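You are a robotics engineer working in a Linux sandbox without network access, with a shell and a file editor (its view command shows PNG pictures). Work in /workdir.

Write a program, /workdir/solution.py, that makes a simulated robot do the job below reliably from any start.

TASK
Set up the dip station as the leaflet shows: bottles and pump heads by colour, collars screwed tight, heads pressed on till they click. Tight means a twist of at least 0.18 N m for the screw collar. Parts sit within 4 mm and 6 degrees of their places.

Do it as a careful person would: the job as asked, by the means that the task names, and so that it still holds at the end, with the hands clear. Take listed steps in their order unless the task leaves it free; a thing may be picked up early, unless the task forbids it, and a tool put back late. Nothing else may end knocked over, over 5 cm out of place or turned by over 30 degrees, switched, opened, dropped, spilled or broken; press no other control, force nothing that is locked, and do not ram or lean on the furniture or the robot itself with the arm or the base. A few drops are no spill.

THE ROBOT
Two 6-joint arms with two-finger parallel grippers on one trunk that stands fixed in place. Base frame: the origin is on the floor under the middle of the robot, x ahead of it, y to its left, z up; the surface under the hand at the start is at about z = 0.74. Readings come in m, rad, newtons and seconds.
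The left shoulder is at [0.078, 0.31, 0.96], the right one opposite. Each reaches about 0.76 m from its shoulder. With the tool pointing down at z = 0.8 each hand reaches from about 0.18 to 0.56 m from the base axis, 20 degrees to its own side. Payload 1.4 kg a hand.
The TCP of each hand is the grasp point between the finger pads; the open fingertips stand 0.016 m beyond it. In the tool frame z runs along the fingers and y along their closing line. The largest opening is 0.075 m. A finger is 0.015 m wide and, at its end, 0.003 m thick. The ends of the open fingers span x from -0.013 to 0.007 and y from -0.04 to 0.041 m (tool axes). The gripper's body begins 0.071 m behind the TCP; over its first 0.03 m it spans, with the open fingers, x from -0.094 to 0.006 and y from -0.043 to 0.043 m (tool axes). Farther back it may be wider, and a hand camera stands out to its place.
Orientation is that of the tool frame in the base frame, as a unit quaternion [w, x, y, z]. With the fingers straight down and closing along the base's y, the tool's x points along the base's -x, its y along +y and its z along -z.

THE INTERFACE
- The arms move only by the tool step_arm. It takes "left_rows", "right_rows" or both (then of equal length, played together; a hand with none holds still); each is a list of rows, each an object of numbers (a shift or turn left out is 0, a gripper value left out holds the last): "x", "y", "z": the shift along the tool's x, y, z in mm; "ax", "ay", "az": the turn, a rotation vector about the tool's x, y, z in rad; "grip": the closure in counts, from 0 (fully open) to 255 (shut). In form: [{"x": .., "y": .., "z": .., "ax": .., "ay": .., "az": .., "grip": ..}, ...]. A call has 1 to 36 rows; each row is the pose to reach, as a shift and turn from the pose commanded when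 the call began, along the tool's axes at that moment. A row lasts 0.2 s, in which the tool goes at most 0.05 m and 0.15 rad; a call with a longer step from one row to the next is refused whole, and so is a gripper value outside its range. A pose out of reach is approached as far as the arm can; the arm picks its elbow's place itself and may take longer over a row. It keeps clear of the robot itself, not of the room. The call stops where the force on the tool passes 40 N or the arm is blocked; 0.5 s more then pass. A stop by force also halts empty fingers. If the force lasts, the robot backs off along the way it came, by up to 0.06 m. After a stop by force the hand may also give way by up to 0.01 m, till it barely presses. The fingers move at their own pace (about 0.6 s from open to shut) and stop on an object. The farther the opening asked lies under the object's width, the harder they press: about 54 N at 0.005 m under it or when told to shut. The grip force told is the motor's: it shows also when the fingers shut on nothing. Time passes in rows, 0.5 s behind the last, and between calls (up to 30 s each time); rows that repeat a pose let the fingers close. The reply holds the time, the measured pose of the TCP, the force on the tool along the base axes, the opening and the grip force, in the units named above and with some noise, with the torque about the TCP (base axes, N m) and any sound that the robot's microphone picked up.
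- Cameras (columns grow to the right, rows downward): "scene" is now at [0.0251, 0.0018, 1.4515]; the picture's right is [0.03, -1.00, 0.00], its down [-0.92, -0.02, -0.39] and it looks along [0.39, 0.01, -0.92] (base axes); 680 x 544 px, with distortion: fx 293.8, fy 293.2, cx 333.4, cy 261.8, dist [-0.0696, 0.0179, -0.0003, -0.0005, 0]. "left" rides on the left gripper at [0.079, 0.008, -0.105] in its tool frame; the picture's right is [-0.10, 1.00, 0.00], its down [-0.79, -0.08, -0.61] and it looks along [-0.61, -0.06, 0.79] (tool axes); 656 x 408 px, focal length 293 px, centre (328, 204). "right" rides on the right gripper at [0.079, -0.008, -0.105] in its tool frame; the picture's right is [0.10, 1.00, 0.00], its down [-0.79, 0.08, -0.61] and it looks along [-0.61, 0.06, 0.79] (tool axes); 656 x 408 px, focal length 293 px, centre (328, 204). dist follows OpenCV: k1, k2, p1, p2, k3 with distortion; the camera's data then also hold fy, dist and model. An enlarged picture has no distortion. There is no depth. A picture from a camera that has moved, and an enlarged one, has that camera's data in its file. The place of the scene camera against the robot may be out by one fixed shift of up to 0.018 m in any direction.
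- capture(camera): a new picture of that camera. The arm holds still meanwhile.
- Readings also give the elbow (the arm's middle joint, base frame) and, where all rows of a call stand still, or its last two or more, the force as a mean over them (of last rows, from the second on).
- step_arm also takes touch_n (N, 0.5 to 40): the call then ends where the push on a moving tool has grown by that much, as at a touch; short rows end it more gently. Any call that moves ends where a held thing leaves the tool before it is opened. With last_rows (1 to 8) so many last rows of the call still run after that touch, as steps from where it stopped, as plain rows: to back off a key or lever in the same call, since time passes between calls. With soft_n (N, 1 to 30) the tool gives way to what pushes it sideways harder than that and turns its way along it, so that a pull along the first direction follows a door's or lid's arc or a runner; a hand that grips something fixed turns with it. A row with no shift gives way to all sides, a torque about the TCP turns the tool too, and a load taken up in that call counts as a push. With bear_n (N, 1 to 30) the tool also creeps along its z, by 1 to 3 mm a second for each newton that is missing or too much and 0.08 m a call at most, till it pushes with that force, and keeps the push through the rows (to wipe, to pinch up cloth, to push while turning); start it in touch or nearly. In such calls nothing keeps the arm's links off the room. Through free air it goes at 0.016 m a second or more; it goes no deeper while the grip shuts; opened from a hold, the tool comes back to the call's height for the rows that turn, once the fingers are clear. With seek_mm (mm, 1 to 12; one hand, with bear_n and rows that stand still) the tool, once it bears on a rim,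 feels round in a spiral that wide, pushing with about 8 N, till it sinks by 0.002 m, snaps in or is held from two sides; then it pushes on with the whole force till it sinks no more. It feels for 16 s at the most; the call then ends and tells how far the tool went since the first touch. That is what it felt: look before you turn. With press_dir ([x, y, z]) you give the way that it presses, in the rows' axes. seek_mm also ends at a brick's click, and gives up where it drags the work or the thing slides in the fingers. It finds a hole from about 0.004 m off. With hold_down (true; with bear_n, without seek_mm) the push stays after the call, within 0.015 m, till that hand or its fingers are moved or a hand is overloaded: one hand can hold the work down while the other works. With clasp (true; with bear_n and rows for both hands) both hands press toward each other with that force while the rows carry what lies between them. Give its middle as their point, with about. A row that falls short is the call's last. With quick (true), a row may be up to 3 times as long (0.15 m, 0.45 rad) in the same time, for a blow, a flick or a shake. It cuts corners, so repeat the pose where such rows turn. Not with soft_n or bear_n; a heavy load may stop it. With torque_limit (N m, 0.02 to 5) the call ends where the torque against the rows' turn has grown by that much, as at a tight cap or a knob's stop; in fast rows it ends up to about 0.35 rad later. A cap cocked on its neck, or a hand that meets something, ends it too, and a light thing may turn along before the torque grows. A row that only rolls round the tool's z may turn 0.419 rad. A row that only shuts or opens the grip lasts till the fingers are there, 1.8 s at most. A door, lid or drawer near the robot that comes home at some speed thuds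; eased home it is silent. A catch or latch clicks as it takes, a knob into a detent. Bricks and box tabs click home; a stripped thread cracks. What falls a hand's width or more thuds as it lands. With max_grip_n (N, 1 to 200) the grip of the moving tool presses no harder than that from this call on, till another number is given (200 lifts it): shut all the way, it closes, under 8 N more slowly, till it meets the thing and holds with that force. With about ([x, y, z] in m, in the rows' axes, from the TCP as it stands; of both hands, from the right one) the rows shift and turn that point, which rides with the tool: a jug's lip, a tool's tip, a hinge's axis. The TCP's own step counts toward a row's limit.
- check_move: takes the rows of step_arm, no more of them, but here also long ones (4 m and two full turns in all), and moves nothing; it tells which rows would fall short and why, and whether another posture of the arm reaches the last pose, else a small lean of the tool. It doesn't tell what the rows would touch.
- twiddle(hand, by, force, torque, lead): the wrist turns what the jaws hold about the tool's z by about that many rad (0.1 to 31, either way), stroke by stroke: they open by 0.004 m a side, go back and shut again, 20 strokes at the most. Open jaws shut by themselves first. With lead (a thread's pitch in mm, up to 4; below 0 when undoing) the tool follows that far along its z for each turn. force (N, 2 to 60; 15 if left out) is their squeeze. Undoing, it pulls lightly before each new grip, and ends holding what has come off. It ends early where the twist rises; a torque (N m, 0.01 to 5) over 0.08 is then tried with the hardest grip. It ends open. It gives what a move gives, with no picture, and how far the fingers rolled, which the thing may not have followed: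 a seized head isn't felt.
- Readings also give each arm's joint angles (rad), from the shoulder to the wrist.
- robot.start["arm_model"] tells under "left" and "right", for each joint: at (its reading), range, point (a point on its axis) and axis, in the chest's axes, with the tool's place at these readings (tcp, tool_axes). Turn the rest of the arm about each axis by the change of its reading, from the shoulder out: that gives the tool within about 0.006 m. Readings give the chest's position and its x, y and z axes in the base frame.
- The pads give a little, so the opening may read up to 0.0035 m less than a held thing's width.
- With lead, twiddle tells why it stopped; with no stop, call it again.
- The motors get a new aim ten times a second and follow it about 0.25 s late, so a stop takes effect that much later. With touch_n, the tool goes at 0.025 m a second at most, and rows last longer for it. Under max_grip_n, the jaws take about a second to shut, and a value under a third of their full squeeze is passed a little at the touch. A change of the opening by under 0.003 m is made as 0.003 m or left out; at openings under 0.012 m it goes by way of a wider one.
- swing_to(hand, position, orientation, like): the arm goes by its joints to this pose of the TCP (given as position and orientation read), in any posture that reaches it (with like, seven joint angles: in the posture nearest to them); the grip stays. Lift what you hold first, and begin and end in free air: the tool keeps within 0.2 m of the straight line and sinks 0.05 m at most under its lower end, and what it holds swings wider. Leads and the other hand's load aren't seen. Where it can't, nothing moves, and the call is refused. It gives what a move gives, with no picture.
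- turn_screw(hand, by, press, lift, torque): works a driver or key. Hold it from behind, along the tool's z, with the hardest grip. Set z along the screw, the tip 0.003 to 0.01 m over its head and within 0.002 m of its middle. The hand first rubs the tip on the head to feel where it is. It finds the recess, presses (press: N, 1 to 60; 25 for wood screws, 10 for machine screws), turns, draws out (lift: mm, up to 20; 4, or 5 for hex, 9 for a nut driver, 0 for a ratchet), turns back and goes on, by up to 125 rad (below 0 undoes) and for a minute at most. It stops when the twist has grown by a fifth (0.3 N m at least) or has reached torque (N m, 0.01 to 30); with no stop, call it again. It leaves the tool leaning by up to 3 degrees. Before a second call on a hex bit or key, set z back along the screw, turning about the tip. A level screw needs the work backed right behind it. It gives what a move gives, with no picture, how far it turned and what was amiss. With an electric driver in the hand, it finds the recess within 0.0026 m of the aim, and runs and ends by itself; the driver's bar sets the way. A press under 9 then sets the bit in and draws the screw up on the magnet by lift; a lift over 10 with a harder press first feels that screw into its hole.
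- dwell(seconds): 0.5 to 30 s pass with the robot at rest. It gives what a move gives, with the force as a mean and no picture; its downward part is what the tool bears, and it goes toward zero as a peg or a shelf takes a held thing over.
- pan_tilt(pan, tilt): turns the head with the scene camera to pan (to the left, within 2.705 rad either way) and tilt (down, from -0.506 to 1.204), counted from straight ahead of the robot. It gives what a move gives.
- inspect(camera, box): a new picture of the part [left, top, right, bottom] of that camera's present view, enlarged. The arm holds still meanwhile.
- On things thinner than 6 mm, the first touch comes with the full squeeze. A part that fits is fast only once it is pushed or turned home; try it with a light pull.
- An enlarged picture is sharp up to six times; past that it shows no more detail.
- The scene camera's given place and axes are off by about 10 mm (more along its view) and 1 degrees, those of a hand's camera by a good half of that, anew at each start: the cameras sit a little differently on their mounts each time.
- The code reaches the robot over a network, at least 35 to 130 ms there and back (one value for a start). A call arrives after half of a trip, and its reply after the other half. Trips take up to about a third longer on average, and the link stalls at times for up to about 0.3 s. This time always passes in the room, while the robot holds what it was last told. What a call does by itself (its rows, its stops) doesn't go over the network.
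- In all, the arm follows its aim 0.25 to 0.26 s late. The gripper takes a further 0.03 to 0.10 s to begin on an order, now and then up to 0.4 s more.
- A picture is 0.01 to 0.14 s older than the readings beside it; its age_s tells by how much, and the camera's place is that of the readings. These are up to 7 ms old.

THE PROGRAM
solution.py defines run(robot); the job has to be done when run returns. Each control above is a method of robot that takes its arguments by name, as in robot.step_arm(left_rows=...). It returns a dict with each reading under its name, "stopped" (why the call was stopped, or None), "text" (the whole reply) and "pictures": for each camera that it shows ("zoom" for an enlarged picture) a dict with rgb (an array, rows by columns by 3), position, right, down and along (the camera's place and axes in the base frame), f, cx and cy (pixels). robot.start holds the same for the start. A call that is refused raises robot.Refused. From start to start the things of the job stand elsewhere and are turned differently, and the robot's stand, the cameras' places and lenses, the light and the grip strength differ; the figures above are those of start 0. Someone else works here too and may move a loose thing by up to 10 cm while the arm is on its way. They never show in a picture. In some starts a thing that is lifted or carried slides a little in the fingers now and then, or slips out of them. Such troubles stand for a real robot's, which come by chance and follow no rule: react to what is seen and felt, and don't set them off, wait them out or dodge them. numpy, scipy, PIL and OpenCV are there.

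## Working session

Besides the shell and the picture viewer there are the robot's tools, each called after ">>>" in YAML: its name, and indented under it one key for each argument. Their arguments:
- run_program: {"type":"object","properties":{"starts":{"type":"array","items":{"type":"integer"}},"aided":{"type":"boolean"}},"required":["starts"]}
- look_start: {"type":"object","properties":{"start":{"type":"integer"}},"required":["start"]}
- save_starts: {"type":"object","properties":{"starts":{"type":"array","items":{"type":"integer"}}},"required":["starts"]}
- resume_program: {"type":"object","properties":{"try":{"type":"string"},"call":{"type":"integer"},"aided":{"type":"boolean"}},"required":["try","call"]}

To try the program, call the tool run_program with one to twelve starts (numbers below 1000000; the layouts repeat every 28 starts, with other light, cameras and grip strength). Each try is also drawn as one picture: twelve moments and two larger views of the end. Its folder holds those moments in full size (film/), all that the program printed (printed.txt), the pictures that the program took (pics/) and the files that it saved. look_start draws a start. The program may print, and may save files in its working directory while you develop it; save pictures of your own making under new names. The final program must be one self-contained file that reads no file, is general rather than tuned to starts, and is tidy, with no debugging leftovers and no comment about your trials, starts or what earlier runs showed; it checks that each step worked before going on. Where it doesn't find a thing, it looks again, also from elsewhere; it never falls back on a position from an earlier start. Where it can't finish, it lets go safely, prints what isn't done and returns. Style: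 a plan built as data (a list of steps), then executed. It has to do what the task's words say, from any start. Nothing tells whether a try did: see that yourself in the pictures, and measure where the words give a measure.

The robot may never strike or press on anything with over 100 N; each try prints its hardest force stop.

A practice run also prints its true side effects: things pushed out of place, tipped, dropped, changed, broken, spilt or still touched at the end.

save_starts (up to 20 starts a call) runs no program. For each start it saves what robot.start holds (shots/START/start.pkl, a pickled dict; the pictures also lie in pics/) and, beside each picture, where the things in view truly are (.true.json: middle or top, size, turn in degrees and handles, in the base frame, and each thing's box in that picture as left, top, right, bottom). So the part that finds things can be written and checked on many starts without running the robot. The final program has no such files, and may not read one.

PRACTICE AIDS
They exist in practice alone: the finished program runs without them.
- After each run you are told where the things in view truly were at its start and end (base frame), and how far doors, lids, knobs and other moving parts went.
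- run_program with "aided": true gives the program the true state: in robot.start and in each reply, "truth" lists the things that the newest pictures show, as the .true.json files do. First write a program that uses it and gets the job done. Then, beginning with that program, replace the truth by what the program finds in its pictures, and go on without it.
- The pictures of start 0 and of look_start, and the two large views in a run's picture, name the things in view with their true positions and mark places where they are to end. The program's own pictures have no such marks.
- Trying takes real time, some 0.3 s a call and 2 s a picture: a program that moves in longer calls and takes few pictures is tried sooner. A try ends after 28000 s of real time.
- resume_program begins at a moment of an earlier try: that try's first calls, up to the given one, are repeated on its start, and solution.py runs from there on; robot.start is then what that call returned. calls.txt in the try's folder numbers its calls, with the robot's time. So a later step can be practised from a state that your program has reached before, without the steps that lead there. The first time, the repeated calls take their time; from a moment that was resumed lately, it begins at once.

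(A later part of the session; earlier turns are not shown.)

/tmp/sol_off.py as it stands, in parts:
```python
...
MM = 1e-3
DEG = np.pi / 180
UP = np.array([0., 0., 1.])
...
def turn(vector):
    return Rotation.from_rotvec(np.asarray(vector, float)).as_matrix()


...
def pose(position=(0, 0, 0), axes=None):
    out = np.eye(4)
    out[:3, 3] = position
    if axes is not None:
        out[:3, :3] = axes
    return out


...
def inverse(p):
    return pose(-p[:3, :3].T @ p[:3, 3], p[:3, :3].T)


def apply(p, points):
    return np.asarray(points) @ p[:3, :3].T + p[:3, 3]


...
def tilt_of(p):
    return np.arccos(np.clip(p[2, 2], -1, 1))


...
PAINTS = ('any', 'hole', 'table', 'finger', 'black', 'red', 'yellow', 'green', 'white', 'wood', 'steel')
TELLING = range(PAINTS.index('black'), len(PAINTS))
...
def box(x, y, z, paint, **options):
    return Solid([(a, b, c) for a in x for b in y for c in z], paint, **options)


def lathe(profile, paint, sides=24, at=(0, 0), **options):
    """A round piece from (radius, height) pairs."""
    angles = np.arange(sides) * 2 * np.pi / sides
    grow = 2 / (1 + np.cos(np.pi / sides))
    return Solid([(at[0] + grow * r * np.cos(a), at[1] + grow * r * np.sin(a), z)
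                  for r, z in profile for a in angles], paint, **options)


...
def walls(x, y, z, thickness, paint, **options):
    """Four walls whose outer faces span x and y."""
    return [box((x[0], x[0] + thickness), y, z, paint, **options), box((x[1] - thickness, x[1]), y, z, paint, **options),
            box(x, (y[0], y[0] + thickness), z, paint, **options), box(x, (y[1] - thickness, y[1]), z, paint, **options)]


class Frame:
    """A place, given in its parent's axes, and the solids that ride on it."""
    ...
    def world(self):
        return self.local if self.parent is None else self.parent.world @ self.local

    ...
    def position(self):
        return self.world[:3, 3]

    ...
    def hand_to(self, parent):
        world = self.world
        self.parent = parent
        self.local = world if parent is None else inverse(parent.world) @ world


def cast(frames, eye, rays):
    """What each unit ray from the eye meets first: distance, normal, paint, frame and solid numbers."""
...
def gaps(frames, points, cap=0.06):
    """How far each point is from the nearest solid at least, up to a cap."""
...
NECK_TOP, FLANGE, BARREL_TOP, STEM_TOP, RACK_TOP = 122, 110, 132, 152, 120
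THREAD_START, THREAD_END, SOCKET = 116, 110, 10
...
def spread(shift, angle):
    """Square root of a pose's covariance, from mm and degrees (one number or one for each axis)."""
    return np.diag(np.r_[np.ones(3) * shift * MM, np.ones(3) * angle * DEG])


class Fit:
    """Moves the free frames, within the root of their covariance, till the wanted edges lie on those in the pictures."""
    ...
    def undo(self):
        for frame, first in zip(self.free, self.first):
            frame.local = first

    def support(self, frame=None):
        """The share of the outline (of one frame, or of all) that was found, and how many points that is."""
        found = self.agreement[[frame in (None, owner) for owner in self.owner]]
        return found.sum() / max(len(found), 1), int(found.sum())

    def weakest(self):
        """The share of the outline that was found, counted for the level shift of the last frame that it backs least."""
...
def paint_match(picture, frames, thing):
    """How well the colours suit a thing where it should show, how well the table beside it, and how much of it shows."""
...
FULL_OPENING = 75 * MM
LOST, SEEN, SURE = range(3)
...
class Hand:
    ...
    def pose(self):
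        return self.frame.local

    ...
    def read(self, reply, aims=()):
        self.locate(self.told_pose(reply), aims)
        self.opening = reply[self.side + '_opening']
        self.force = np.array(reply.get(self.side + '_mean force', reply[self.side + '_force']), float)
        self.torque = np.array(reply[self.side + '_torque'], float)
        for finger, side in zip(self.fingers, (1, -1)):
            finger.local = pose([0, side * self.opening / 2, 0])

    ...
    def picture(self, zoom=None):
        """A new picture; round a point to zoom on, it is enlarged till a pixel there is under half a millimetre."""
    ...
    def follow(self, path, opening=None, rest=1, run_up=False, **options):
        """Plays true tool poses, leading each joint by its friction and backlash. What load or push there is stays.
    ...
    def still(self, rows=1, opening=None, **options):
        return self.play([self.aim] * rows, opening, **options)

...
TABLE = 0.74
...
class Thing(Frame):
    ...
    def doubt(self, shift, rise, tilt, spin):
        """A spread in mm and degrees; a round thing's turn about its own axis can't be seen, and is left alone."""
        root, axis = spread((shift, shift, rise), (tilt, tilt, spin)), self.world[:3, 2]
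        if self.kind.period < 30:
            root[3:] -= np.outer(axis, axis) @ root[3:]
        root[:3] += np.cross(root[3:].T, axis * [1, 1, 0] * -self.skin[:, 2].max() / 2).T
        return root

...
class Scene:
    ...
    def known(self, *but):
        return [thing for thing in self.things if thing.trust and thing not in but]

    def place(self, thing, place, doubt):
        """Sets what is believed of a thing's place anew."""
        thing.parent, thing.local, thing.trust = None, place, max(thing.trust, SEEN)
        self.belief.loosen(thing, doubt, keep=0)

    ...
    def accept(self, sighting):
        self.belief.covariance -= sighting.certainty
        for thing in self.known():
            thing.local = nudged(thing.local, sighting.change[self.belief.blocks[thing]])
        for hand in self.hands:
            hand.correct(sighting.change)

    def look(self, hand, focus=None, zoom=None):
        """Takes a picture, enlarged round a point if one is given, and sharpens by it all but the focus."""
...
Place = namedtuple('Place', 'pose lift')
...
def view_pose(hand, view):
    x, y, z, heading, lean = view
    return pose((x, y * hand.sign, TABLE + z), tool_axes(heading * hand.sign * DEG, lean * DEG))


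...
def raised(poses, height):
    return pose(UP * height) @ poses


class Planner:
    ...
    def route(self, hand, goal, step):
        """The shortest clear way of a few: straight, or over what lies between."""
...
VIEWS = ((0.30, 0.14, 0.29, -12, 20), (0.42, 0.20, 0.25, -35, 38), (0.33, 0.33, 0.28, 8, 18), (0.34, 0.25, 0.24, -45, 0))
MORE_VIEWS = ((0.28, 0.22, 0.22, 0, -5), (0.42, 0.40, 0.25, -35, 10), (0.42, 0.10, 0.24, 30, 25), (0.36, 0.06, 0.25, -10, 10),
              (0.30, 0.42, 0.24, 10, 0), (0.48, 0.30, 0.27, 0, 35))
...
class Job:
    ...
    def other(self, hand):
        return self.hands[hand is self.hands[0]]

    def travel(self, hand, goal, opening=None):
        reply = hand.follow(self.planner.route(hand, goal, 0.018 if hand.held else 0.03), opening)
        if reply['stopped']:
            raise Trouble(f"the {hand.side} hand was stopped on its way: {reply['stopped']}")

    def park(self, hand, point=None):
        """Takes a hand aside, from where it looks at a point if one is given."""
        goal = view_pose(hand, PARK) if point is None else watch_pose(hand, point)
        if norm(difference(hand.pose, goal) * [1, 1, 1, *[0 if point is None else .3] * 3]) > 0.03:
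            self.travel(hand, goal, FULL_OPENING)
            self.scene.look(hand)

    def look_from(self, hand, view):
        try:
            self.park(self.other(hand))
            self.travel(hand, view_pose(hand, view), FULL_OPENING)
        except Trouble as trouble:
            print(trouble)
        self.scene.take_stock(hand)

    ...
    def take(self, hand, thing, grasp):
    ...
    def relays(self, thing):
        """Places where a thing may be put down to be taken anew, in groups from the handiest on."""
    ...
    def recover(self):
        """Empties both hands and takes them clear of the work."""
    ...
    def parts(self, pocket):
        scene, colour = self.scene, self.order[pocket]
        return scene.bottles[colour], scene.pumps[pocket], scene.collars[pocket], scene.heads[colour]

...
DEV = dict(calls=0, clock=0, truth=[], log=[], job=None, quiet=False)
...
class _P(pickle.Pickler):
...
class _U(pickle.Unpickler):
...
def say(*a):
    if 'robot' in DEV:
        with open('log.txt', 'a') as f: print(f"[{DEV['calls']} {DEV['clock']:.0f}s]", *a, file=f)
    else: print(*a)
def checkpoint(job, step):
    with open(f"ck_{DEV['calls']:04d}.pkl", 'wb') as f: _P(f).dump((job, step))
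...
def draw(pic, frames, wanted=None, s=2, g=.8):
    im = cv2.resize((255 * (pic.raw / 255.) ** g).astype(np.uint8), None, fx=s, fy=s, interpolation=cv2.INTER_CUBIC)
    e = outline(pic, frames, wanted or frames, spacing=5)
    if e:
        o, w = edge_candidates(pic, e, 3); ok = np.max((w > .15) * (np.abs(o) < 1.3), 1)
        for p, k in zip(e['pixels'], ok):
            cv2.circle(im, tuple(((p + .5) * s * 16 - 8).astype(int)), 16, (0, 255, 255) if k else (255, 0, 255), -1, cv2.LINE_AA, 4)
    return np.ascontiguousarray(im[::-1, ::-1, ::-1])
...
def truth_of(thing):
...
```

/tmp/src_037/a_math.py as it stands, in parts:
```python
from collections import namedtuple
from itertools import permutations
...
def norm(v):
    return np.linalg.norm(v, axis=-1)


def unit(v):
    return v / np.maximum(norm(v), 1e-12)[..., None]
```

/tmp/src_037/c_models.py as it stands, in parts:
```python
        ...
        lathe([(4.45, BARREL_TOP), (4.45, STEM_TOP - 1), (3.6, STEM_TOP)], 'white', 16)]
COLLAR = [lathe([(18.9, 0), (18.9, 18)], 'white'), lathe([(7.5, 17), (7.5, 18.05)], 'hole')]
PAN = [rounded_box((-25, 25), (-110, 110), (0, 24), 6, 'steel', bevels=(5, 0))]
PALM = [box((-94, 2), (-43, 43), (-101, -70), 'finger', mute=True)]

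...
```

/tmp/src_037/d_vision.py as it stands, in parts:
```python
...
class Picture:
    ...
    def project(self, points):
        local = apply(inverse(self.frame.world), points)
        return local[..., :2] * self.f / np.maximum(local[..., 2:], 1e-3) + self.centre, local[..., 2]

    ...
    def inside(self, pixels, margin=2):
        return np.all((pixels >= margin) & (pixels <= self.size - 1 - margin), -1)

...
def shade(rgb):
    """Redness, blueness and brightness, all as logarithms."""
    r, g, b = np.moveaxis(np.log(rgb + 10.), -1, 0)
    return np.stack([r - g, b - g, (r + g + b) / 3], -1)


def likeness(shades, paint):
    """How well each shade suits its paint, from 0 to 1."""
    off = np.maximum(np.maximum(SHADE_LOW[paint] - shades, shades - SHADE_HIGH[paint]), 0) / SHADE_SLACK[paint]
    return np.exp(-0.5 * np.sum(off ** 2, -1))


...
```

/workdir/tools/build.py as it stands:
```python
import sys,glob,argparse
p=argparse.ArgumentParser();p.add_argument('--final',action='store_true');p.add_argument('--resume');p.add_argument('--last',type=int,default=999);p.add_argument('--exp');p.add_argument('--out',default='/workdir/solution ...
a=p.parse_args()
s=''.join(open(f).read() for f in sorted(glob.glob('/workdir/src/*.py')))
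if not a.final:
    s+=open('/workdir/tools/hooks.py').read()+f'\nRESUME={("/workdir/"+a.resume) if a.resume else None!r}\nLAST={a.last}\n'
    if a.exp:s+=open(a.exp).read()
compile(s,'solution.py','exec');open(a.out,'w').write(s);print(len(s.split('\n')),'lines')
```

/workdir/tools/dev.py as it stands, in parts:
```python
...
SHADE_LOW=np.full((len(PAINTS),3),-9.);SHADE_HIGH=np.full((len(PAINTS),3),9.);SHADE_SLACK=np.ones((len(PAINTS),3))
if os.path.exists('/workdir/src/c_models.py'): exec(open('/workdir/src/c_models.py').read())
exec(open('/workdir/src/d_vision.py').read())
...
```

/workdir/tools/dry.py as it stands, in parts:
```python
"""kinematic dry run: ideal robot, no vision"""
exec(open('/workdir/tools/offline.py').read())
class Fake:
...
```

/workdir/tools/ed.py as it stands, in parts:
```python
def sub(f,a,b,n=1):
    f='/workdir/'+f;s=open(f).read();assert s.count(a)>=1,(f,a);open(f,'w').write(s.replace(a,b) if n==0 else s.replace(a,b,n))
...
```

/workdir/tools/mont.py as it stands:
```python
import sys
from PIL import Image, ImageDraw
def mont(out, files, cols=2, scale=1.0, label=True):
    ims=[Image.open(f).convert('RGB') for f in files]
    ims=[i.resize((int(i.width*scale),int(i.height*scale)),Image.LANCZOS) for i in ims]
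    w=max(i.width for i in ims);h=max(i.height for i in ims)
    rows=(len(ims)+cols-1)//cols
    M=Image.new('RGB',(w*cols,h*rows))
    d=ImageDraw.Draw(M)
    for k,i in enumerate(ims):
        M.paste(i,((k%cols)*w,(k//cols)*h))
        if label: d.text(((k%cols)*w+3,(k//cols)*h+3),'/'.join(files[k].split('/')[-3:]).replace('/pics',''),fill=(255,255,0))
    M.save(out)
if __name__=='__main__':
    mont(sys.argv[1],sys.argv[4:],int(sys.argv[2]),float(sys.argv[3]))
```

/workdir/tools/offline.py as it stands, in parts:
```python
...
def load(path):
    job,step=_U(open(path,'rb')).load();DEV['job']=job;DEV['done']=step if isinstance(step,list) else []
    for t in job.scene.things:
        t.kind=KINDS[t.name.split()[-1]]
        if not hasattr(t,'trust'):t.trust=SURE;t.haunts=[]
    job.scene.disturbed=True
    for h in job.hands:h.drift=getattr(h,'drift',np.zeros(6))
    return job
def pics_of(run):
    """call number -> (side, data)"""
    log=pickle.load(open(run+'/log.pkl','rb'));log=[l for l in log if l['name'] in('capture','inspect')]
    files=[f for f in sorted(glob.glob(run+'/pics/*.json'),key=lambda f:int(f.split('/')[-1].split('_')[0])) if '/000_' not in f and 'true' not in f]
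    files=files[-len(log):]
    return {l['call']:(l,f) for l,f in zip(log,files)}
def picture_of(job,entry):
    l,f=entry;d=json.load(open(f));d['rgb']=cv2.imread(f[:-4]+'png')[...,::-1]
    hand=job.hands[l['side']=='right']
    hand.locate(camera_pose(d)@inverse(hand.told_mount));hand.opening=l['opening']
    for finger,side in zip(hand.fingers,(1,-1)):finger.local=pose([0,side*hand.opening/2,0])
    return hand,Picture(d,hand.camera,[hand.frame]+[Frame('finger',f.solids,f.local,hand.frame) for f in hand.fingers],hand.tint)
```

```bash
cd /workdir && grep -h "STEP \(7\|10\|13\) " runs/041_start{0,2,3,5,8}/log.txt; cat > /tmp/exp_drop.py <<'E'

def drop_at(job, hand, goal, share, tilt):
    thing = hand.held
    path = list(job.planner.route(hand, goal, 0.018)); k = max(1, int(share * len(path)))
    hand.follow(path[:k], rest=0)
    more = path[k:k + 3] or [path[-1]] * 2
    try:
        hand.follow([p @ pose(axes=turn([0, tilt * (i + 1) / len(more), 0])) for i, p in enumerate(more)], opening=thing.kind.width + 8 * MM)
        hand.still(3, 0.)
    except Trouble as e: say('DROPPED', e, hand.pose[:3, 3] / MM)
    if hand.held: thing.hand_to(None); hand.held = None; thing.trust = LOST
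def experiment(job):
    sc = job.scene; rng = np.random.default_rng(DEV['calls']); out = []
    things = [(sc.collars[k], k) for k in range(3)] + [(sc.heads[job.order[k]], k) for k in range(3)]
    for thing, k in things:
        try:
            bottle, pump, _, _ = job.parts(k)
            if thing in sc.collars: goal = Place(raised(bottle.world, THREAD_START * MM), 62 * MM)
            else: goal = Place(pose(apply(pump.world, UP * (STEM_TOP - 2) * MM), sc.station.world[:3, :3]), 17 * MM)
            hop, last = job.planner.hop(thing, goal, job.relays(thing)); hand = hop.hand
            job.park(job.other(hand), raised(hop.place.pose, hop.place.lift)[:3, 3])
            job.take(hand, thing, hop.grasp)
            try: end = raised(goal.pose, goal.lift) @ inverse(thing.local); job.planner.route(hand, end, .018)
            except Trouble: end = raised(hop.place.pose, .12) @ inverse(thing.local)
            drop_at(job, hand, end, rng.uniform(.55, .95), rng.uniform(-.3, .3))
            job.recover(); point = np.r_[thing.position[:2], TABLE + .02]
            for h in job.hands: job.park(h, point)
            for h in job.hands: sc.look(h)
            checkpoint(job, DEV['done'])
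            for h in job.hands:
                job.look_from(h, VIEWS[0]) if 0 else None
            tr = [t for t in DEV['truth'] if t['name'].split()[-1] == thing.name.split()[-1] and (thing.colour or '') in t['name']]
            say('AFTER', thing.name, [(t['centre'], t['yaw'], t['tilt']) for t in tr]); out.append((DEV['calls'], thing.name, DEV['truth']))
        except Trouble as e: say('TROUBLE', e); job.recover()
    pickle.dump(out, open('drops.pkl', 'wb'))
    for h in job.hands:
        for v in (VIEWS[0], VIEWS[1], MORE_VIEWS[3]):
            job.park(job.other(h)); job.travel(h, view_pose(h, v), FULL_OPENING); sc.look(h); sc.look(h, zoom=np.array([.55, 0, .76]))
    checkpoint(job, DEV['done'])
E
ls runs/041_start5/ck*; cat runs/041_start5/calls.txt | sed -n '1,3p;395,400p' | cut -c1-150
```

```text
[192 325s] STEP 7 put a pump into the left bottle
[289 477s] STEP 10 screw a collar onto the left bottle
[771 1212s] STEP 13 press the head onto the middle pump
[950 1443s] STEP 13 press the head onto the middle pump
[1064 1582s] STEP 13 press the head onto the middle pump
[217 336s] STEP 7 put a pump into the left bottle
[321 492s] STEP 10 screw a collar onto the left bottle
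[775 1213s] STEP 13 press the head onto the middle pump
[262 458s] STEP 7 put a pump into the left bottle
[359 611s] STEP 10 screw a collar onto the left bottle
[783 1312s] STEP 13 press the head onto the middle pump
[192 306s] STEP 7 put a pump into the left bottle
[284 451s] STEP 10 screw a collar onto the left bottle
[756 1179s] STEP 13 press the head onto the middle pump
[216 350s] STEP 7 put a pump into the left bottle
[306 493s] STEP 10 screw a collar onto the left bottle
[780 1259s] STEP 13 press the head onto the middle pump
runs/041_start5/ck_0000.pkl
runs/041_start5/ck_0006.pkl
runs/041_start5/ck_0012.pkl
runs/041_start5/ck_0032.pkl
runs/041_start5/ck_0075.pkl
runs/041_start5/ck_0117.pkl
runs/041_start5/ck_0151.pkl
runs/041_start5/ck_0192.pkl
runs/041_start5/ck_0221.pkl
runs/041_start5/ck_0252.pkl
runs/041_start5/ck_0284.pkl
runs/041_start5/ck_0450.pkl
runs/041_start5/ck_0621.pkl
runs/041_start5/ck_0756.pkl
runs/041_start5/ck_0808.pkl
runs/041_start5/ck_0840.pkl
runs/041_start5/ck_0877.pkl
runs/041_start5/ck_0879.pkl
1 1.7 s step_arm
2 1.8 s capture
3 3.2 s step_arm
395 646.0 s step_arm
396 647.5 s step_arm
397 649.2 s step_arm
398 650.4 s step_arm
399 651.5 s step_arm
400 652.7 s step_arm
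```

```bash
cd /workdir && ls -la /tmp/exp_drop.py && python tools/build.py --resume runs/041_start5/ck_0284.pkl --exp /tmp/exp_drop.py && ls runs | tail -3
```

```text
-rw-r--r-- 1 agent agent 2472 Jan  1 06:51 /tmp/exp_drop.py
2026 lines
041_start5
041_start8
041_start9
```

>>> resume_program:
  try: "041_start5"
  call: 284
  aided: true

```text
start 5: the program ran to its end; ended at 644 s after 139 calls; force stops 0; side effects: none; picture: runs/042_start5/film.png
truly, at the start (base frame, m): drip pan middle [0.381, 0.24, 0.752], turned -94.0 degrees; red dip bottle middle [0.556, 0.313, 0.801], turned -92.0 degrees; pump middle [0.628, -0.24, 0.826], turned -90.0 degrees; yellow dip bottle middle [0.538, 0.24, 0.801], turned -106.0 degrees; pump middle [0.628, -0.3, 0.826], turned -90.0 degrees; green dip bottle middle [0.471, 0.397, 0.801], turned -76.0 degrees; pump middle [0.628, -0.36, 0.826], turned -90.0 degrees; screw collar middle [0.508, -0.179, 0.749], turned -108.0 degrees; red pump head middle [0.356, -0.151, 0.752], turned 165.0 degrees; screw collar middle [0.562, -0.272, 0.749], turned -104.0 degrees; yellow pump head middle [0.345, -0.252, 0.752], turned -156.0 degrees; screw collar middle [0.561, -0.377, 0.749], turned -77.0 degrees; green pump head middle [0.442, -0.04, 0.752], turned -141.0 degrees
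truly, at the end (base frame, m): drip pan middle [0.54, 0.0, 0.758], turned -90.0 degrees; red dip bottle middle [0.608, 0.085, 0.807], turned -90.0 degrees; pump middle [0.608, 0.085, 0.834], turned -60.0 degrees; yellow dip bottle middle [0.609, 0.0, 0.807], turned -90.0 degrees; pump middle [0.61, 0.0, 0.834], turned -60.0 degrees; green dip bottle middle [0.608, -0.085, 0.807], turned -91.0 degrees; pump middle [0.609, -0.084, 0.834], turned -76.0 degrees; screw collar middle [0.511, -0.178, 0.749], turned -107.0 degrees; red pump head middle [0.547, -0.052, 0.762], turned -160.0 degrees; screw collar middle [0.48, -0.183, 0.758], turned -77.0 degrees; yellow pump head middle [0.529, -0.102, 0.771], turned 46.0 degrees; screw collar middle [0.446, -0.022, 0.758], turned 148.0 degrees; green pump head middle [0.437, -0.044, 0.752], turned -129.0 degrees; leaflet middle [0.745, 0.317, 0.873], turned -84.0 degrees
```

```bash
cd /workdir; grep "DROPPED\|AFTER\|TROUBLE\|robot:" runs/042_start5/log.txt | cut -c1-230; ls runs/042_start5 | tr '\n' ' ' | tail -c 900
```

```text
[297 470s]    robot: right  ['heard: thud']
[298 472s] DROPPED the collar slipped out of the fingers [ 431.  -183.2  876.9]
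[307 481s] AFTER collar [([0.511, -0.178, 0.749], -107.0, 0), ([0.48, -0.183, 0.758], -77.0, 90), ([0.561, -0.377, 0.749], -77.0, 0)]
[323 506s] DROPPED the collar slipped out of the fingers [559.  -38.4 990.7]
[334 517s] AFTER collar [([0.511, -0.178, 0.749], -107.0, 0), ([0.48, -0.183, 0.758], -77.0, 90), ([0.446, -0.022, 0.758], 148.0, 90)]
[338 524s] TROUBLE the collar isn't where it was
[357 555s]    robot: left  ['heard: thud']
[358 556s] DROPPED the red head slipped out of the fingers [553.8  29.3 936.2]
[369 567s] AFTER red head [([0.547, -0.053, 0.762], -165.0, 180)]
[383 590s]    robot: left  ['heard: thud, thud']
[384 591s] DROPPED the yellow head slipped out of the fingers [601.4  -8.1 967.3]
[395 603s] AFTER yellow head [([0.529, -0.102, 0.771], 46.0, 84)]
[399 610s] TROUBLE the green head isn't where it was
calls.txt ck_0307.pkl ck_0334.pkl ck_0369.pkl ck_0395.pkl ck_0423.pkl drops.pkl film film.png log.pkl log.txt ov_0286_r.jpg ov_0289_r.jpg ov_0295_r.jpg ov_0305_r.jpg ov_0306_l.jpg ov_0307_r.jpg ov_0309_l.jpg ov_0311_r.jpg ov_0314_r.jpg ov_0320_r.jpg ov_0330_l.jpg ov_0332_r.jpg ov_0333_l.jpg ov_0334_r.jpg ov_0336_l.jpg ov_0338_r.jpg ov_0342_r.jpg ov_0344_l.jpg ov_0349_l.jpg ov_0355_l.jpg ov_0365_l.jpg ov_0367_r.jpg ov_0368_l.jpg ov_0369_r.jpg ov_0371_r.jpg ov_0373_l.jpg ov_0376_l.jpg ov_0381_l.jpg ov_0391_l.jpg ov_0393_r.jpg ov_0394_l.jpg ov_0395_r.jpg ov_0397_l.jpg ov_0399_r.jpg ov_0403_r.jpg ov_0405_l.jpg ov_0406_l.jpg ov_0408_l.jpg ov_0409_l.jpg ov_0411_l.jpg ov_0412_l.jpg ov_0414_l.jpg ov_0416_r.jpg ov_0417_r.jpg ov_0419_r.jpg ov_0420_r.jpg ov_0422_r.jpg ov_0423_r.jpg pics printed.txt solution.py 
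```

```bash
cd /workdir/runs/042_start5 && python ../../tools/mont.py /tmp/m.jpg 2 0.6 ov_0394_l.jpg ov_0395_r.jpg ov_0406_l.jpg ov_0409_l.jpg ov_0416_r.jpg ov_0420_r.jpg; sed -n '/STEP\|336 \|338 \|39[79] /p' log.txt | cut -c1-200
```

```text
[336 521s]   look left  0.72 527 [-0.6 -1.1  0.3 -0.1 -0.   0.2] ['green head'] 0.7s
[338 524s]   look right  0.70 800 [-0.5  1.  -1.1 -0.  -0.1  0.2]  0.2s
[338 524s]   confirm collar False 0.31 25 w0.21 m0.86  moved [0. 0. 0. 0. 0. 0.] err [ 0.4 -0.5  0.4] yaw 3.4 tilt 0
[338 524s]   found collar 0.79 70 w0.68 m0.93 g0.91 s1.00 [-138.  -185.6   19.    -9.5   89.4    9.5] err [-1.1 -0.7  1. ] yaw -3.5 tilt 90 0.3s
[338 524s] TROUBLE the collar isn't where it was
[380 583s]   look right  0.66 399 [-0.6 -0.4 -0.  -0.  -0.   0.1]  0.1s
[397 606s]   look left  0.74 450 [-0.3 -1.2  0.2  0.  -0.2  0.1] ['pan'] 0.2s
[399 610s]   look right  0.64 976 [-0.5  0.3 -0.6 -0.2 -0.2  0.1]  0.3s
[399 610s]   confirm green head False 0.00 0 w0.00 m0.73  moved [0. 0. 0. 0. 0. 0.] err [ 2.   2.5 -0.2] yaw -11.5 tilt 0
[399 610s] TROUBLE the green head isn't where it was
```

View /tmp/m.jpg

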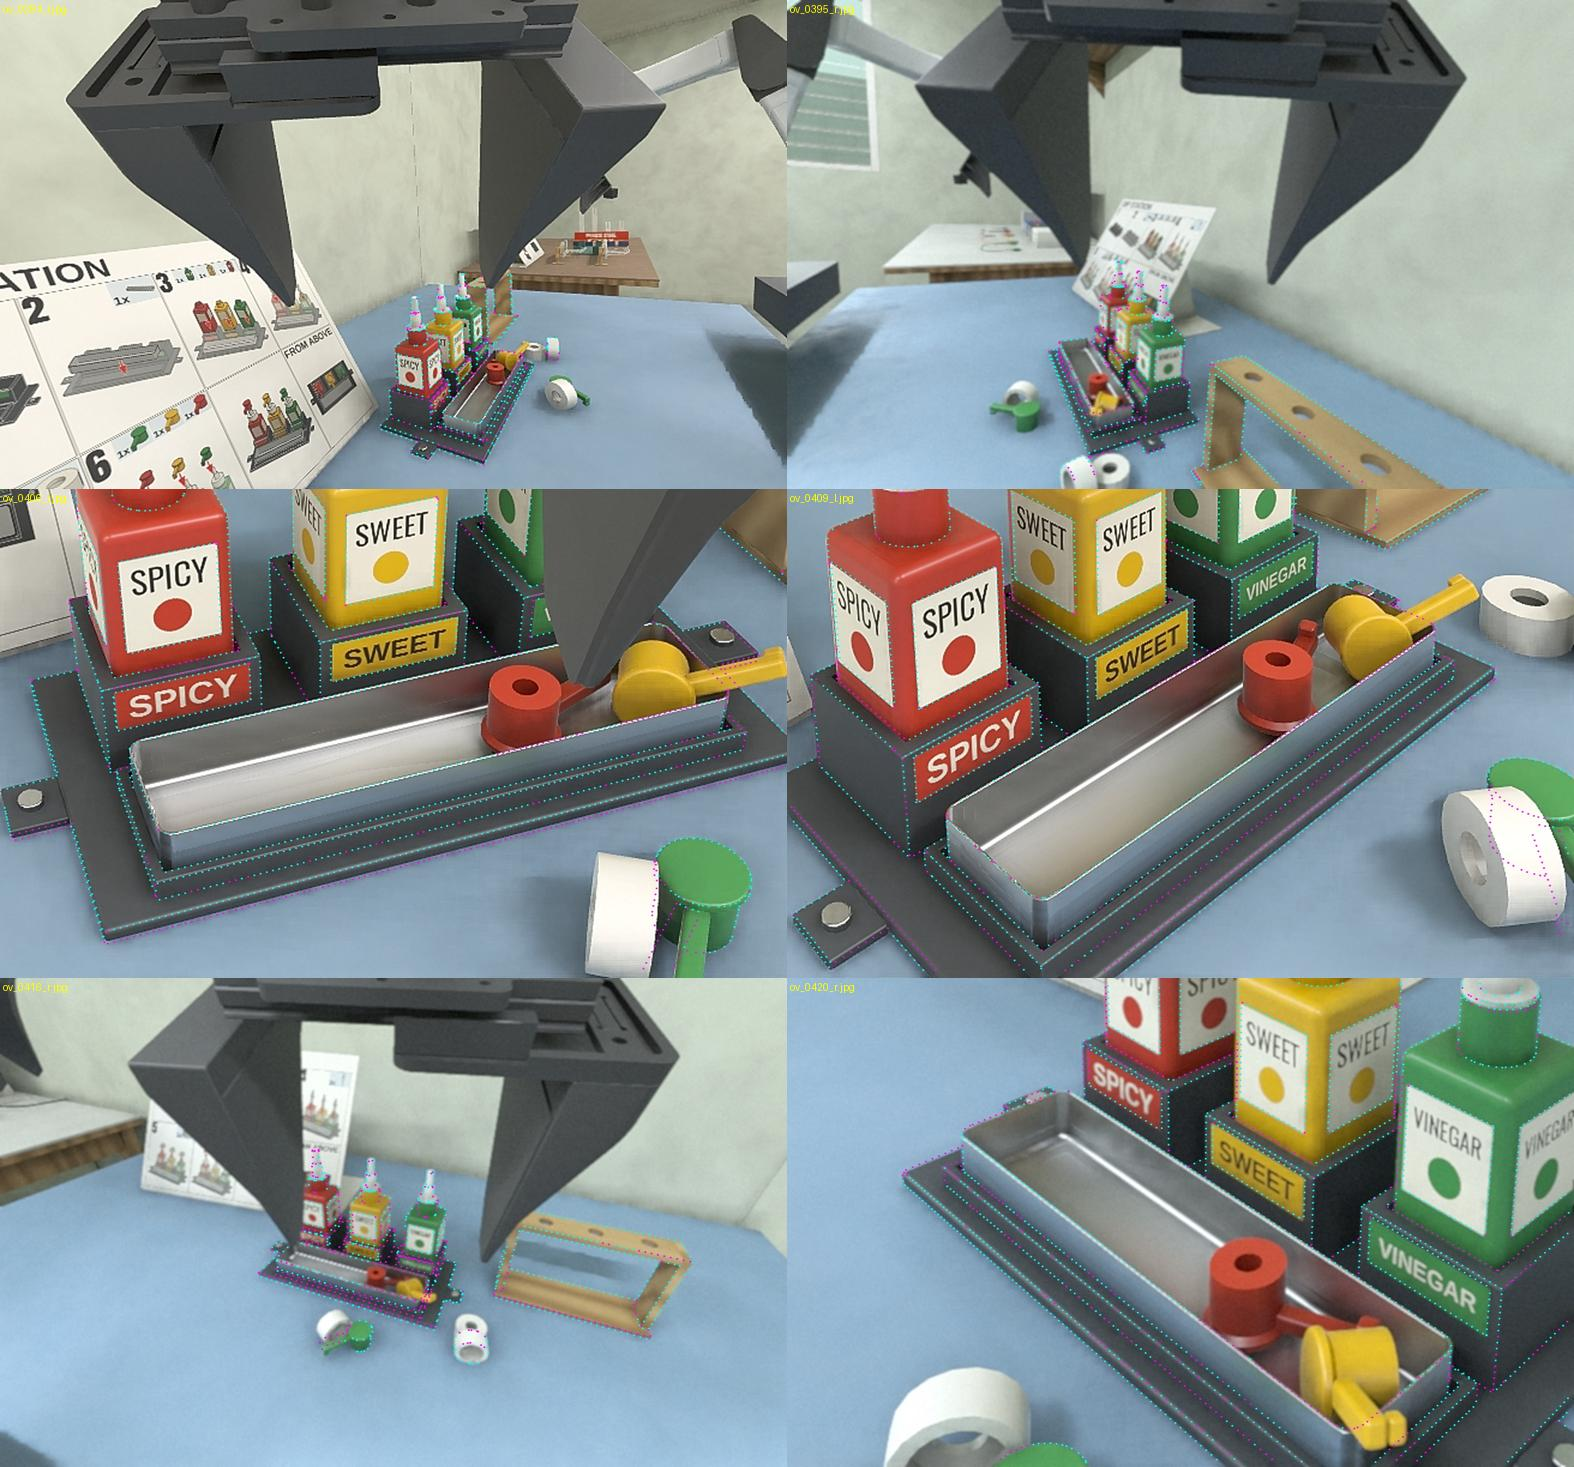

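```bash
cd /workdir && cp -r src /tmp/src_042 && cat tools/ed.py && cat >> src/d_vision.py <<'E'


def surface(solids, count=240):
    """Points spread over the outside of some solids, with their normals and paints."""
    model, corners, random, hits = Frame('', solids), np.vstack([s.points for s in solids]), np.random.default_rng(0), []
    centre, radius = corners.mean(0), norm(corners - corners.mean(0)).max()
    for eye in centre + unit(random.normal(size=(60, 3))):
        rays = unit(centre + random.uniform(-radius, radius, (500, 3)) - eye)
        distance, normal, paint, _, _ = cast([model], eye, rays)
        hits.append(np.c_[eye + rays * np.minimum(distance, 9)[:, None], normal, paint][np.isin(paint, TELLING)])
    hits = random.permutation(np.vstack(hits))[:count]
    return hits[:, :3], hits[:, 3:6], hits[:, 6].astype(int)


class Trace:
    """A picture that is kept while its camera moves on, and the paint in it that the known frames don't explain."""

    def __init__(self, picture, frames):
        self.picture = picture = copy(picture)
        picture.frame, *picture.gripper = (Frame('', f.solids, f.world) for f in (picture.frame, *picture.gripper))
        shades = shade(picture.rgb[::2, ::2]) - picture.tint
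        pixels = np.stack(np.meshgrid(*(np.arange(0., size, 2) for size in picture.size)), -1).reshape(-1, 2)
        distance, _, expected = (v.reshape(*shades.shape[:2], -1).squeeze()
                                 for v in cast(frames + picture.gripper, picture.frame.position, picture.rays(pixels))[:3])
        likes = np.array([likeness(shades, paint) for paint in range(len(PAINTS))], np.float32)
        likes[PAINTS.index('any')] = 0.8
        near = [cv2.dilate((expected == paint).astype(np.uint8), np.ones((3, 3))) for paint in range(len(PAINTS))]
        self.distance, self.gains = distance, likes - np.max(likes * near, 0)

    def evidence(self, points, paints, normals=None):
        """For each point, from -1 to 1, how much speaks for this paint there; nothing does where it would be hidden."""
        pixels, depth = self.picture.project(points)
        columns, rows = np.moveaxis(np.clip(pixels / 2 + 0.5, 0, np.array(self.distance.shape[::-1]) - 1).astype(int), -1, 0)
        sight = self.picture.frame.position - points
        reach = norm(sight)
        shows = self.picture.inside(pixels) & (depth > 0) & (reach < self.distance[rows, columns] + 2 * MM)
        facing = 1 if normals is None else 4 * np.maximum(np.sum(normals * sight, -1), 0) / reach
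        return self.gains[paints, rows, columns] * shows * facing


def guess_poses(traces, solids, obstacles, spot, count=6):
    """The likeliest poses, by colour and turned in any way, of a thing that touches a spot."""
    points, normals, paints = surface(solids)
    middle, random = points.mean(0), np.random.default_rng(0)
    points, size = points - middle, norm(points - middle).max()

    def placed(axes, centres, used):
        return points[:used] @ axes.swapaxes(-1, -2) + centres[..., None, :]

    def score(axes, centres, used):
        turned = normals[:used] @ axes.swapaxes(-1, -2)
        return sum(trace.evidence(placed(axes, centres, used), paints[:used], turned).mean(-1) for trace in traces)

    def fitness(axes, centres):
        gap = gaps(obstacles, placed(axes, centres, 80).reshape(-1, 3), 0.02).reshape(*centres.shape[:-1], -1).min(-1)
        return score(axes, centres, len(points)) - 40 * np.maximum(-gap - MM, 0) - 20 * np.maximum(gap - 4 * MM, 0)

    axes = Rotation.random(12000, random).as_matrix()
    centres = spot - np.einsum('nij,nj->ni', axes, random.choice(points, len(axes)) * 0.8) + random.normal(0, 4 * MM, (len(axes), 3))
    best = np.argsort(-score(axes, centres, 50))[:48]
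    axes, centres = axes[best], centres[best]
    for scatter in np.geomspace(0.4, 0.04, 12):
        steps = random.normal(size=(len(axes), 40, 6)) * scatter * np.repeat([20 * MM, (20 * MM / size) ** 0.6], 3)
        steps[:, 0] = 0
        axes, centres = turn(steps[..., 3:].reshape(-1, 3)).reshape(-1, 40, 3, 3) @ axes[:, None], centres[:, None] + steps[..., :3]
        scores = fitness(axes, centres)
        order = np.argsort(-scores.max(1))[:max(len(axes) - 3, 16)]
        axes, centres = (v[order, scores[order].argmax(1)] for v in (axes, centres))
    found = []
    for cloud, place in zip(placed(axes, centres, len(points)), map(pose, centres, axes)):
        place = place @ pose(-middle)
        if all(np.percentile(gaps([Frame('', solids, other)], cloud), 97) > 3 * MM for other in found):
            found.append(place)
    return found[:count]
E
sed -i 's/^from collections import namedtuple$/from collections import namedtuple\nfrom copy import copy/' src/a_math.py
python - <<'E'
exec(open('/workdir/tools/ed.py').read())
sub('src/c_models.py',"COLLAR = [lathe([(18.9, 0), (18.9, 18)], 'white'), lathe([(7.5, 17), (7.5, 18.05)], 'hole')]",
"COLLAR = [lathe([(18.9, 0), (18.9, 18)], 'white'), lathe([(7.5, 17), (7.5, 18.05)], 'hole'), lathe([(14.5, -.05), (14.5, 1)], 'hole')]")
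sub('src/c_models.py',"PALM = [box(","""OPEN_PAN = [box((-24, 24), (-109, 109), (0, 4), 'steel', mute=True), *walls((-25, 25), (-110, 110), (4, 24), 2, 'steel', mute=True)]
PALM = [box(""")
E
cat > /tmp/a.py <<'E'
exec(open('/workdir/tools/offline.py').read())
run='runs/042_start5';job=load(run+'/ck_0423.pkl');sc=job.scene;P=pics_of(run)
sc.pan.solids=OPEN_PAN
for t in sc.collars: t.solids=COLLAR
lost=[*sc.collars,*sc.heads.values()]
for t in lost:t.trust=LOST
T={}
for c in (394,395,405,406,408,409,411,412,416,417,419,420,422,423):
    hand,pic=picture_of(job,P[c]);s=sc.sight([pic],[t for t in sc.known() if pic.shows(t.points)]);sc.accept(s)
    t=time.time();T[c]=Trace(pic,[sc.table]+sc.known());print(c,'%.2f %d'%s[2:4],'%.1fs'%(time.time()-t))
ims=[]
for c in (394,409,416,420):
    g=T[c].gains
    ims.append(np.hstack([cv2.resize(T[c].picture.raw,g.shape[:0:-1])[::-1,::-1,::-1]]+[np.repeat((127+127*g[PAINTS.index(p)])[::-1,::-1,None],3,2).astype(np.uint8) for p in ('white','red','yellow')]))
cv2.imwrite('/tmp/m.jpg',np.vstack(ims))
with open('/tmp/T.pkl','wb') as f:_P(f).dump((job,T))
E
python /tmp/a.py
```

```text
def sub(f,a,b,n=1):
    f='/workdir/'+f;s=open(f).read();assert s.count(a)>=1,(f,a);open(f,'w').write(s.replace(a,b) if n==0 else s.replace(a,b,n))
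def cut(f,a,b,new):
    """replace from a up to (not including) b"""
    f='/workdir/'+f;s=open(f).read();i=s.index(a);j=s.index(b,i+1) if b else len(s);open(f,'w').write(s[:i]+new+s[j:])
394 0.72 492 0.1s
395 0.69 597 0.1s
405 0.72 578 0.1s
406 0.88 1721 0.1s
408 0.73 736 0.1s
409 0.87 1650 0.2s
411 0.73 689 0.1s
412 0.89 1576 0.2s
416 0.60 617 0.1s
417 0.82 1626 0.2s
419 0.69 835 0.1s
420 0.83 1466 0.2s
422 0.62 695 0.1s
423 0.80 1334 0.2s
```

View /tmp/m.jpg

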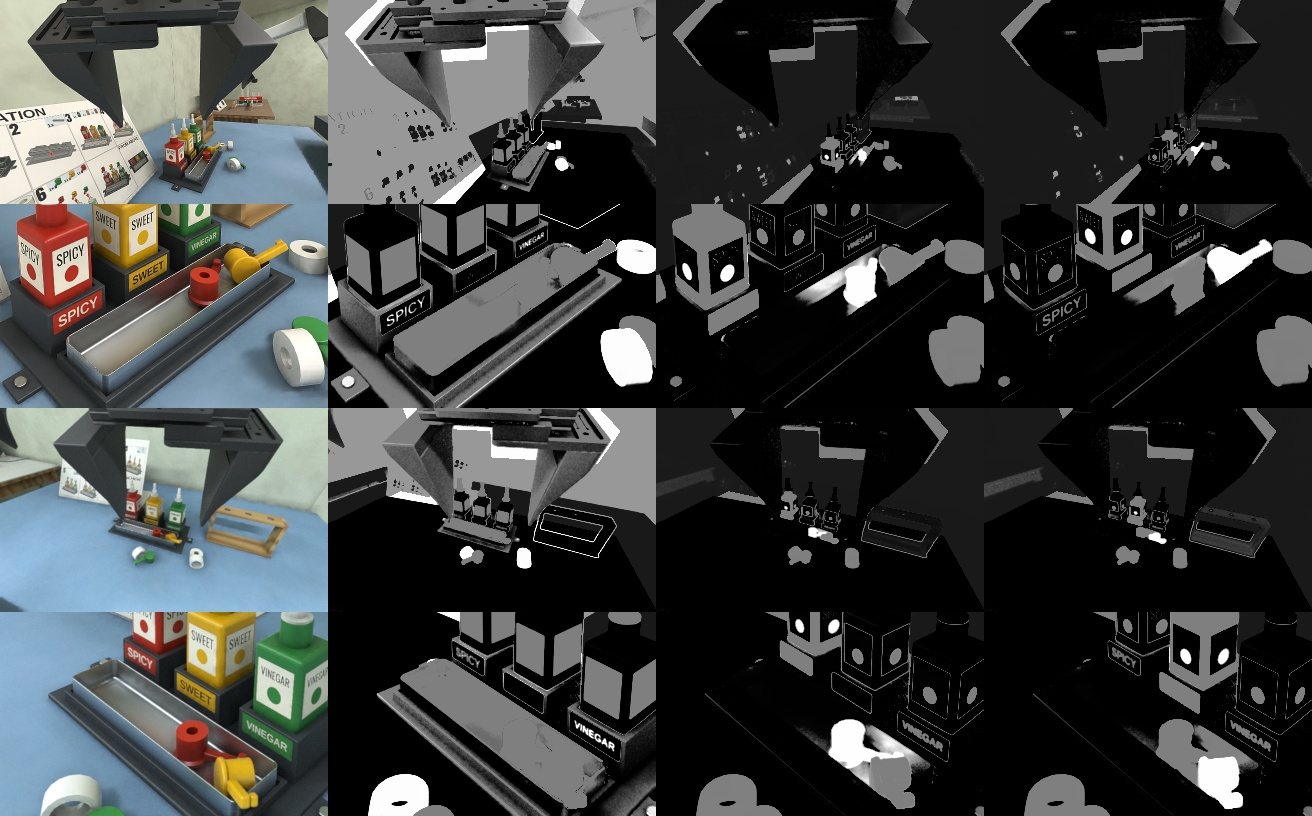

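```bash
cd /workdir && cat > /tmp/b.py <<'E'
exec(open('/workdir/tools/offline.py').read())
job,T=_U(open('/tmp/T.pkl','rb')).load();sc=job.scene;DEV['job']=job
DEV['truth']=pickle.load(open('runs/042_start5/drops.pkl','rb'))[-1][2]
S=sc.station.world@inverse(pose([.608,0,.74]))
tr=[T[409],T[420]];pics=[t.picture for t in tr];ims=[]
for thing,spot in ((sc.heads['red'],(.547,-.052,.762)),(sc.heads['yellow'],(.529,-.102,.771)),(sc.collars[0],(.446,-.022,.758))):
    t=time.time();frames=[sc.table]+sc.known()
    G=guess_poses(tr,thing.solids,frames,apply(S,spot)+[.004,-.003,.003]);print(thing.name,len(G),'%.1fs'%(time.time()-t))
    res=[]
    for g in G:
        thing.local=g;a=tilt_of(g)/DEG;t=time.time()
        fit=Fit(pics,frames+[thing],[thing],[p.frame for p in pics]+[thing],block_diag(*[spread(.5,.08)]*2,thing.doubt(3,3,7,7)))
        pm=[paint_match(p,frames,thing) for p in pics];loc=thing.local
        pts,nr,pa=surface(thing.solids);ev=sum(x.evidence(apply(loc,pts),pa,nr@loc[:3,:3].T).mean() for x in tr)
        print('  tilt %.0f>%.0f'%(a,tilt_of(loc)/DEG),'%.2f %d w%.2f ev%.2f'%(*fit.support(),fit.weakest(),ev),np.round(pm,2).tolist(),truth_of(thing),'gap %.1f'%(gaps(frames,thing.points).min()/MM),'%.1fs'%(time.time()-t))
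        res.append((fit.support()[0]*ev,loc));fit.undo()
    thing.local=max(res,key=lambda r:r[0])[1];thing.trust=SEEN
cv2.imwrite('/tmp/m.jpg',np.hstack([draw(p,[sc.table]+sc.known(),[t for t in sc.known() if t.name[-4:] in('head','llar')],s=1) for p in pics]))
E
python /tmp/b.py
```

```text
red head 6 3.1s
  tilt 14>8 0.23 60 w0.18 ev1.90 [[0.74, 0.0, 1.0], [0.78, 0.0, 1.0]] err [-8.  -3.7  3. ] yaw 147.3 tilt 180 gap 0.1 0.2s
  tilt 6>8 0.24 62 w0.19 ev1.93 [[0.74, 0.0, 0.99], [0.78, 0.0, 1.0]] err [-8.  -3.5  2.8] yaw 147.4 tilt 180 gap 0.1 0.2s
  tilt 6>8 0.25 64 w0.19 ev1.84 [[0.73, 0.0, 0.98], [0.85, 0.0, 0.99]] err [-13.8  -1.2   2.2] yaw 125.3 tilt 180 gap -0.6 0.1s
  tilt 12>11 0.23 52 w0.19 ev2.02 [[0.87, 0.0, 0.95], [0.83, 0.0, 0.96]] err [-3.2 -0.2  1.6] yaw 170.0 tilt 180 gap -1.8 0.1s
  tilt 18>8 0.23 61 w0.16 ev1.94 [[0.71, 0.0, 0.99], [0.81, 0.0, 1.0]] err [-10.2  -3.1   2.8] yaw 138.9 tilt 180 gap -0.1 0.1s
  tilt 21>13 0.22 48 w0.16 ev1.94 [[0.89, 0.0, 0.94], [0.83, 0.0, 0.94]] err [-2.3 -1.1 -1.3] yaw 171.0 tilt 180 gap -1.7 0.1s
yellow head 6 4.3s
  tilt 27>33 0.25 51 w0.14 ev1.83 [[0.9, 0.76, 0.74], [0.74, 0.0, 0.86]] err [ 3.8  1.4 -6.5] yaw -66.0 tilt 84 gap -1.2 0.1s
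  tilt 35>34 0.28 58 w0.17 ev1.79 [[0.92, 0.8, 0.75], [0.86, 0.0, 0.79]] err [-1.4  0.3 -4.1] yaw -78.1 tilt 84 gap -1.4 0.1s
  tilt 8>12 0.23 48 w0.16 ev1.82 [[0.89, 0.73, 0.75], [0.69, 0.0, 0.84]] err [ 4.8 -1.8 -8. ] yaw -62.8 tilt 84 gap -1.9 0.1s
  tilt 22>32 0.27 57 w0.15 ev1.82 [[0.92, 0.81, 0.74], [0.86, 0.0, 0.79]] err [-1.4  0.5 -4.3] yaw -78.0 tilt 84 gap -1.3 0.2s
  tilt 16>12 0.28 53 w0.18 ev1.86 [[0.9, 0.78, 0.72], [0.83, 0.0, 0.75]] err [ 1.7 -2.6 -8.5] yaw -68.4 tilt 84 gap -2.0 0.1s
  tilt 67>84 0.67 147 w0.63 ev1.68 [[0.99, 0.77, 0.75], [0.99, 0.0, 0.87]] err [-0.9 -0.2  0.4] yaw -70.6 tilt 84 gap 0.4 0.1s
collar 3 1.8s
  tilt 13>16 0.38 95 w0.35 ev2.34 [[0.92, 0.58, 0.99], [0.98, 0.9, 0.56]] err [-1.6 -1.2  0.3] yaw 6.3 tilt 90 gap 4.2 0.1s
  tilt 22>14 0.27 70 w0.21 ev2.23 [[0.89, 0.66, 1.0], [0.96, 0.9, 0.57]] err [-1.7 -0.1 -0.5] yaw -0.2 tilt 90 gap 4.2 0.1s
  tilt 44>56 0.41 106 w0.34 ev2.25 [[0.98, 0.63, 1.0], [0.93, 0.88, 0.58]] err [-1.8 -1.   0.3] yaw -3.5 tilt 90 gap -2.0 0.1s
```

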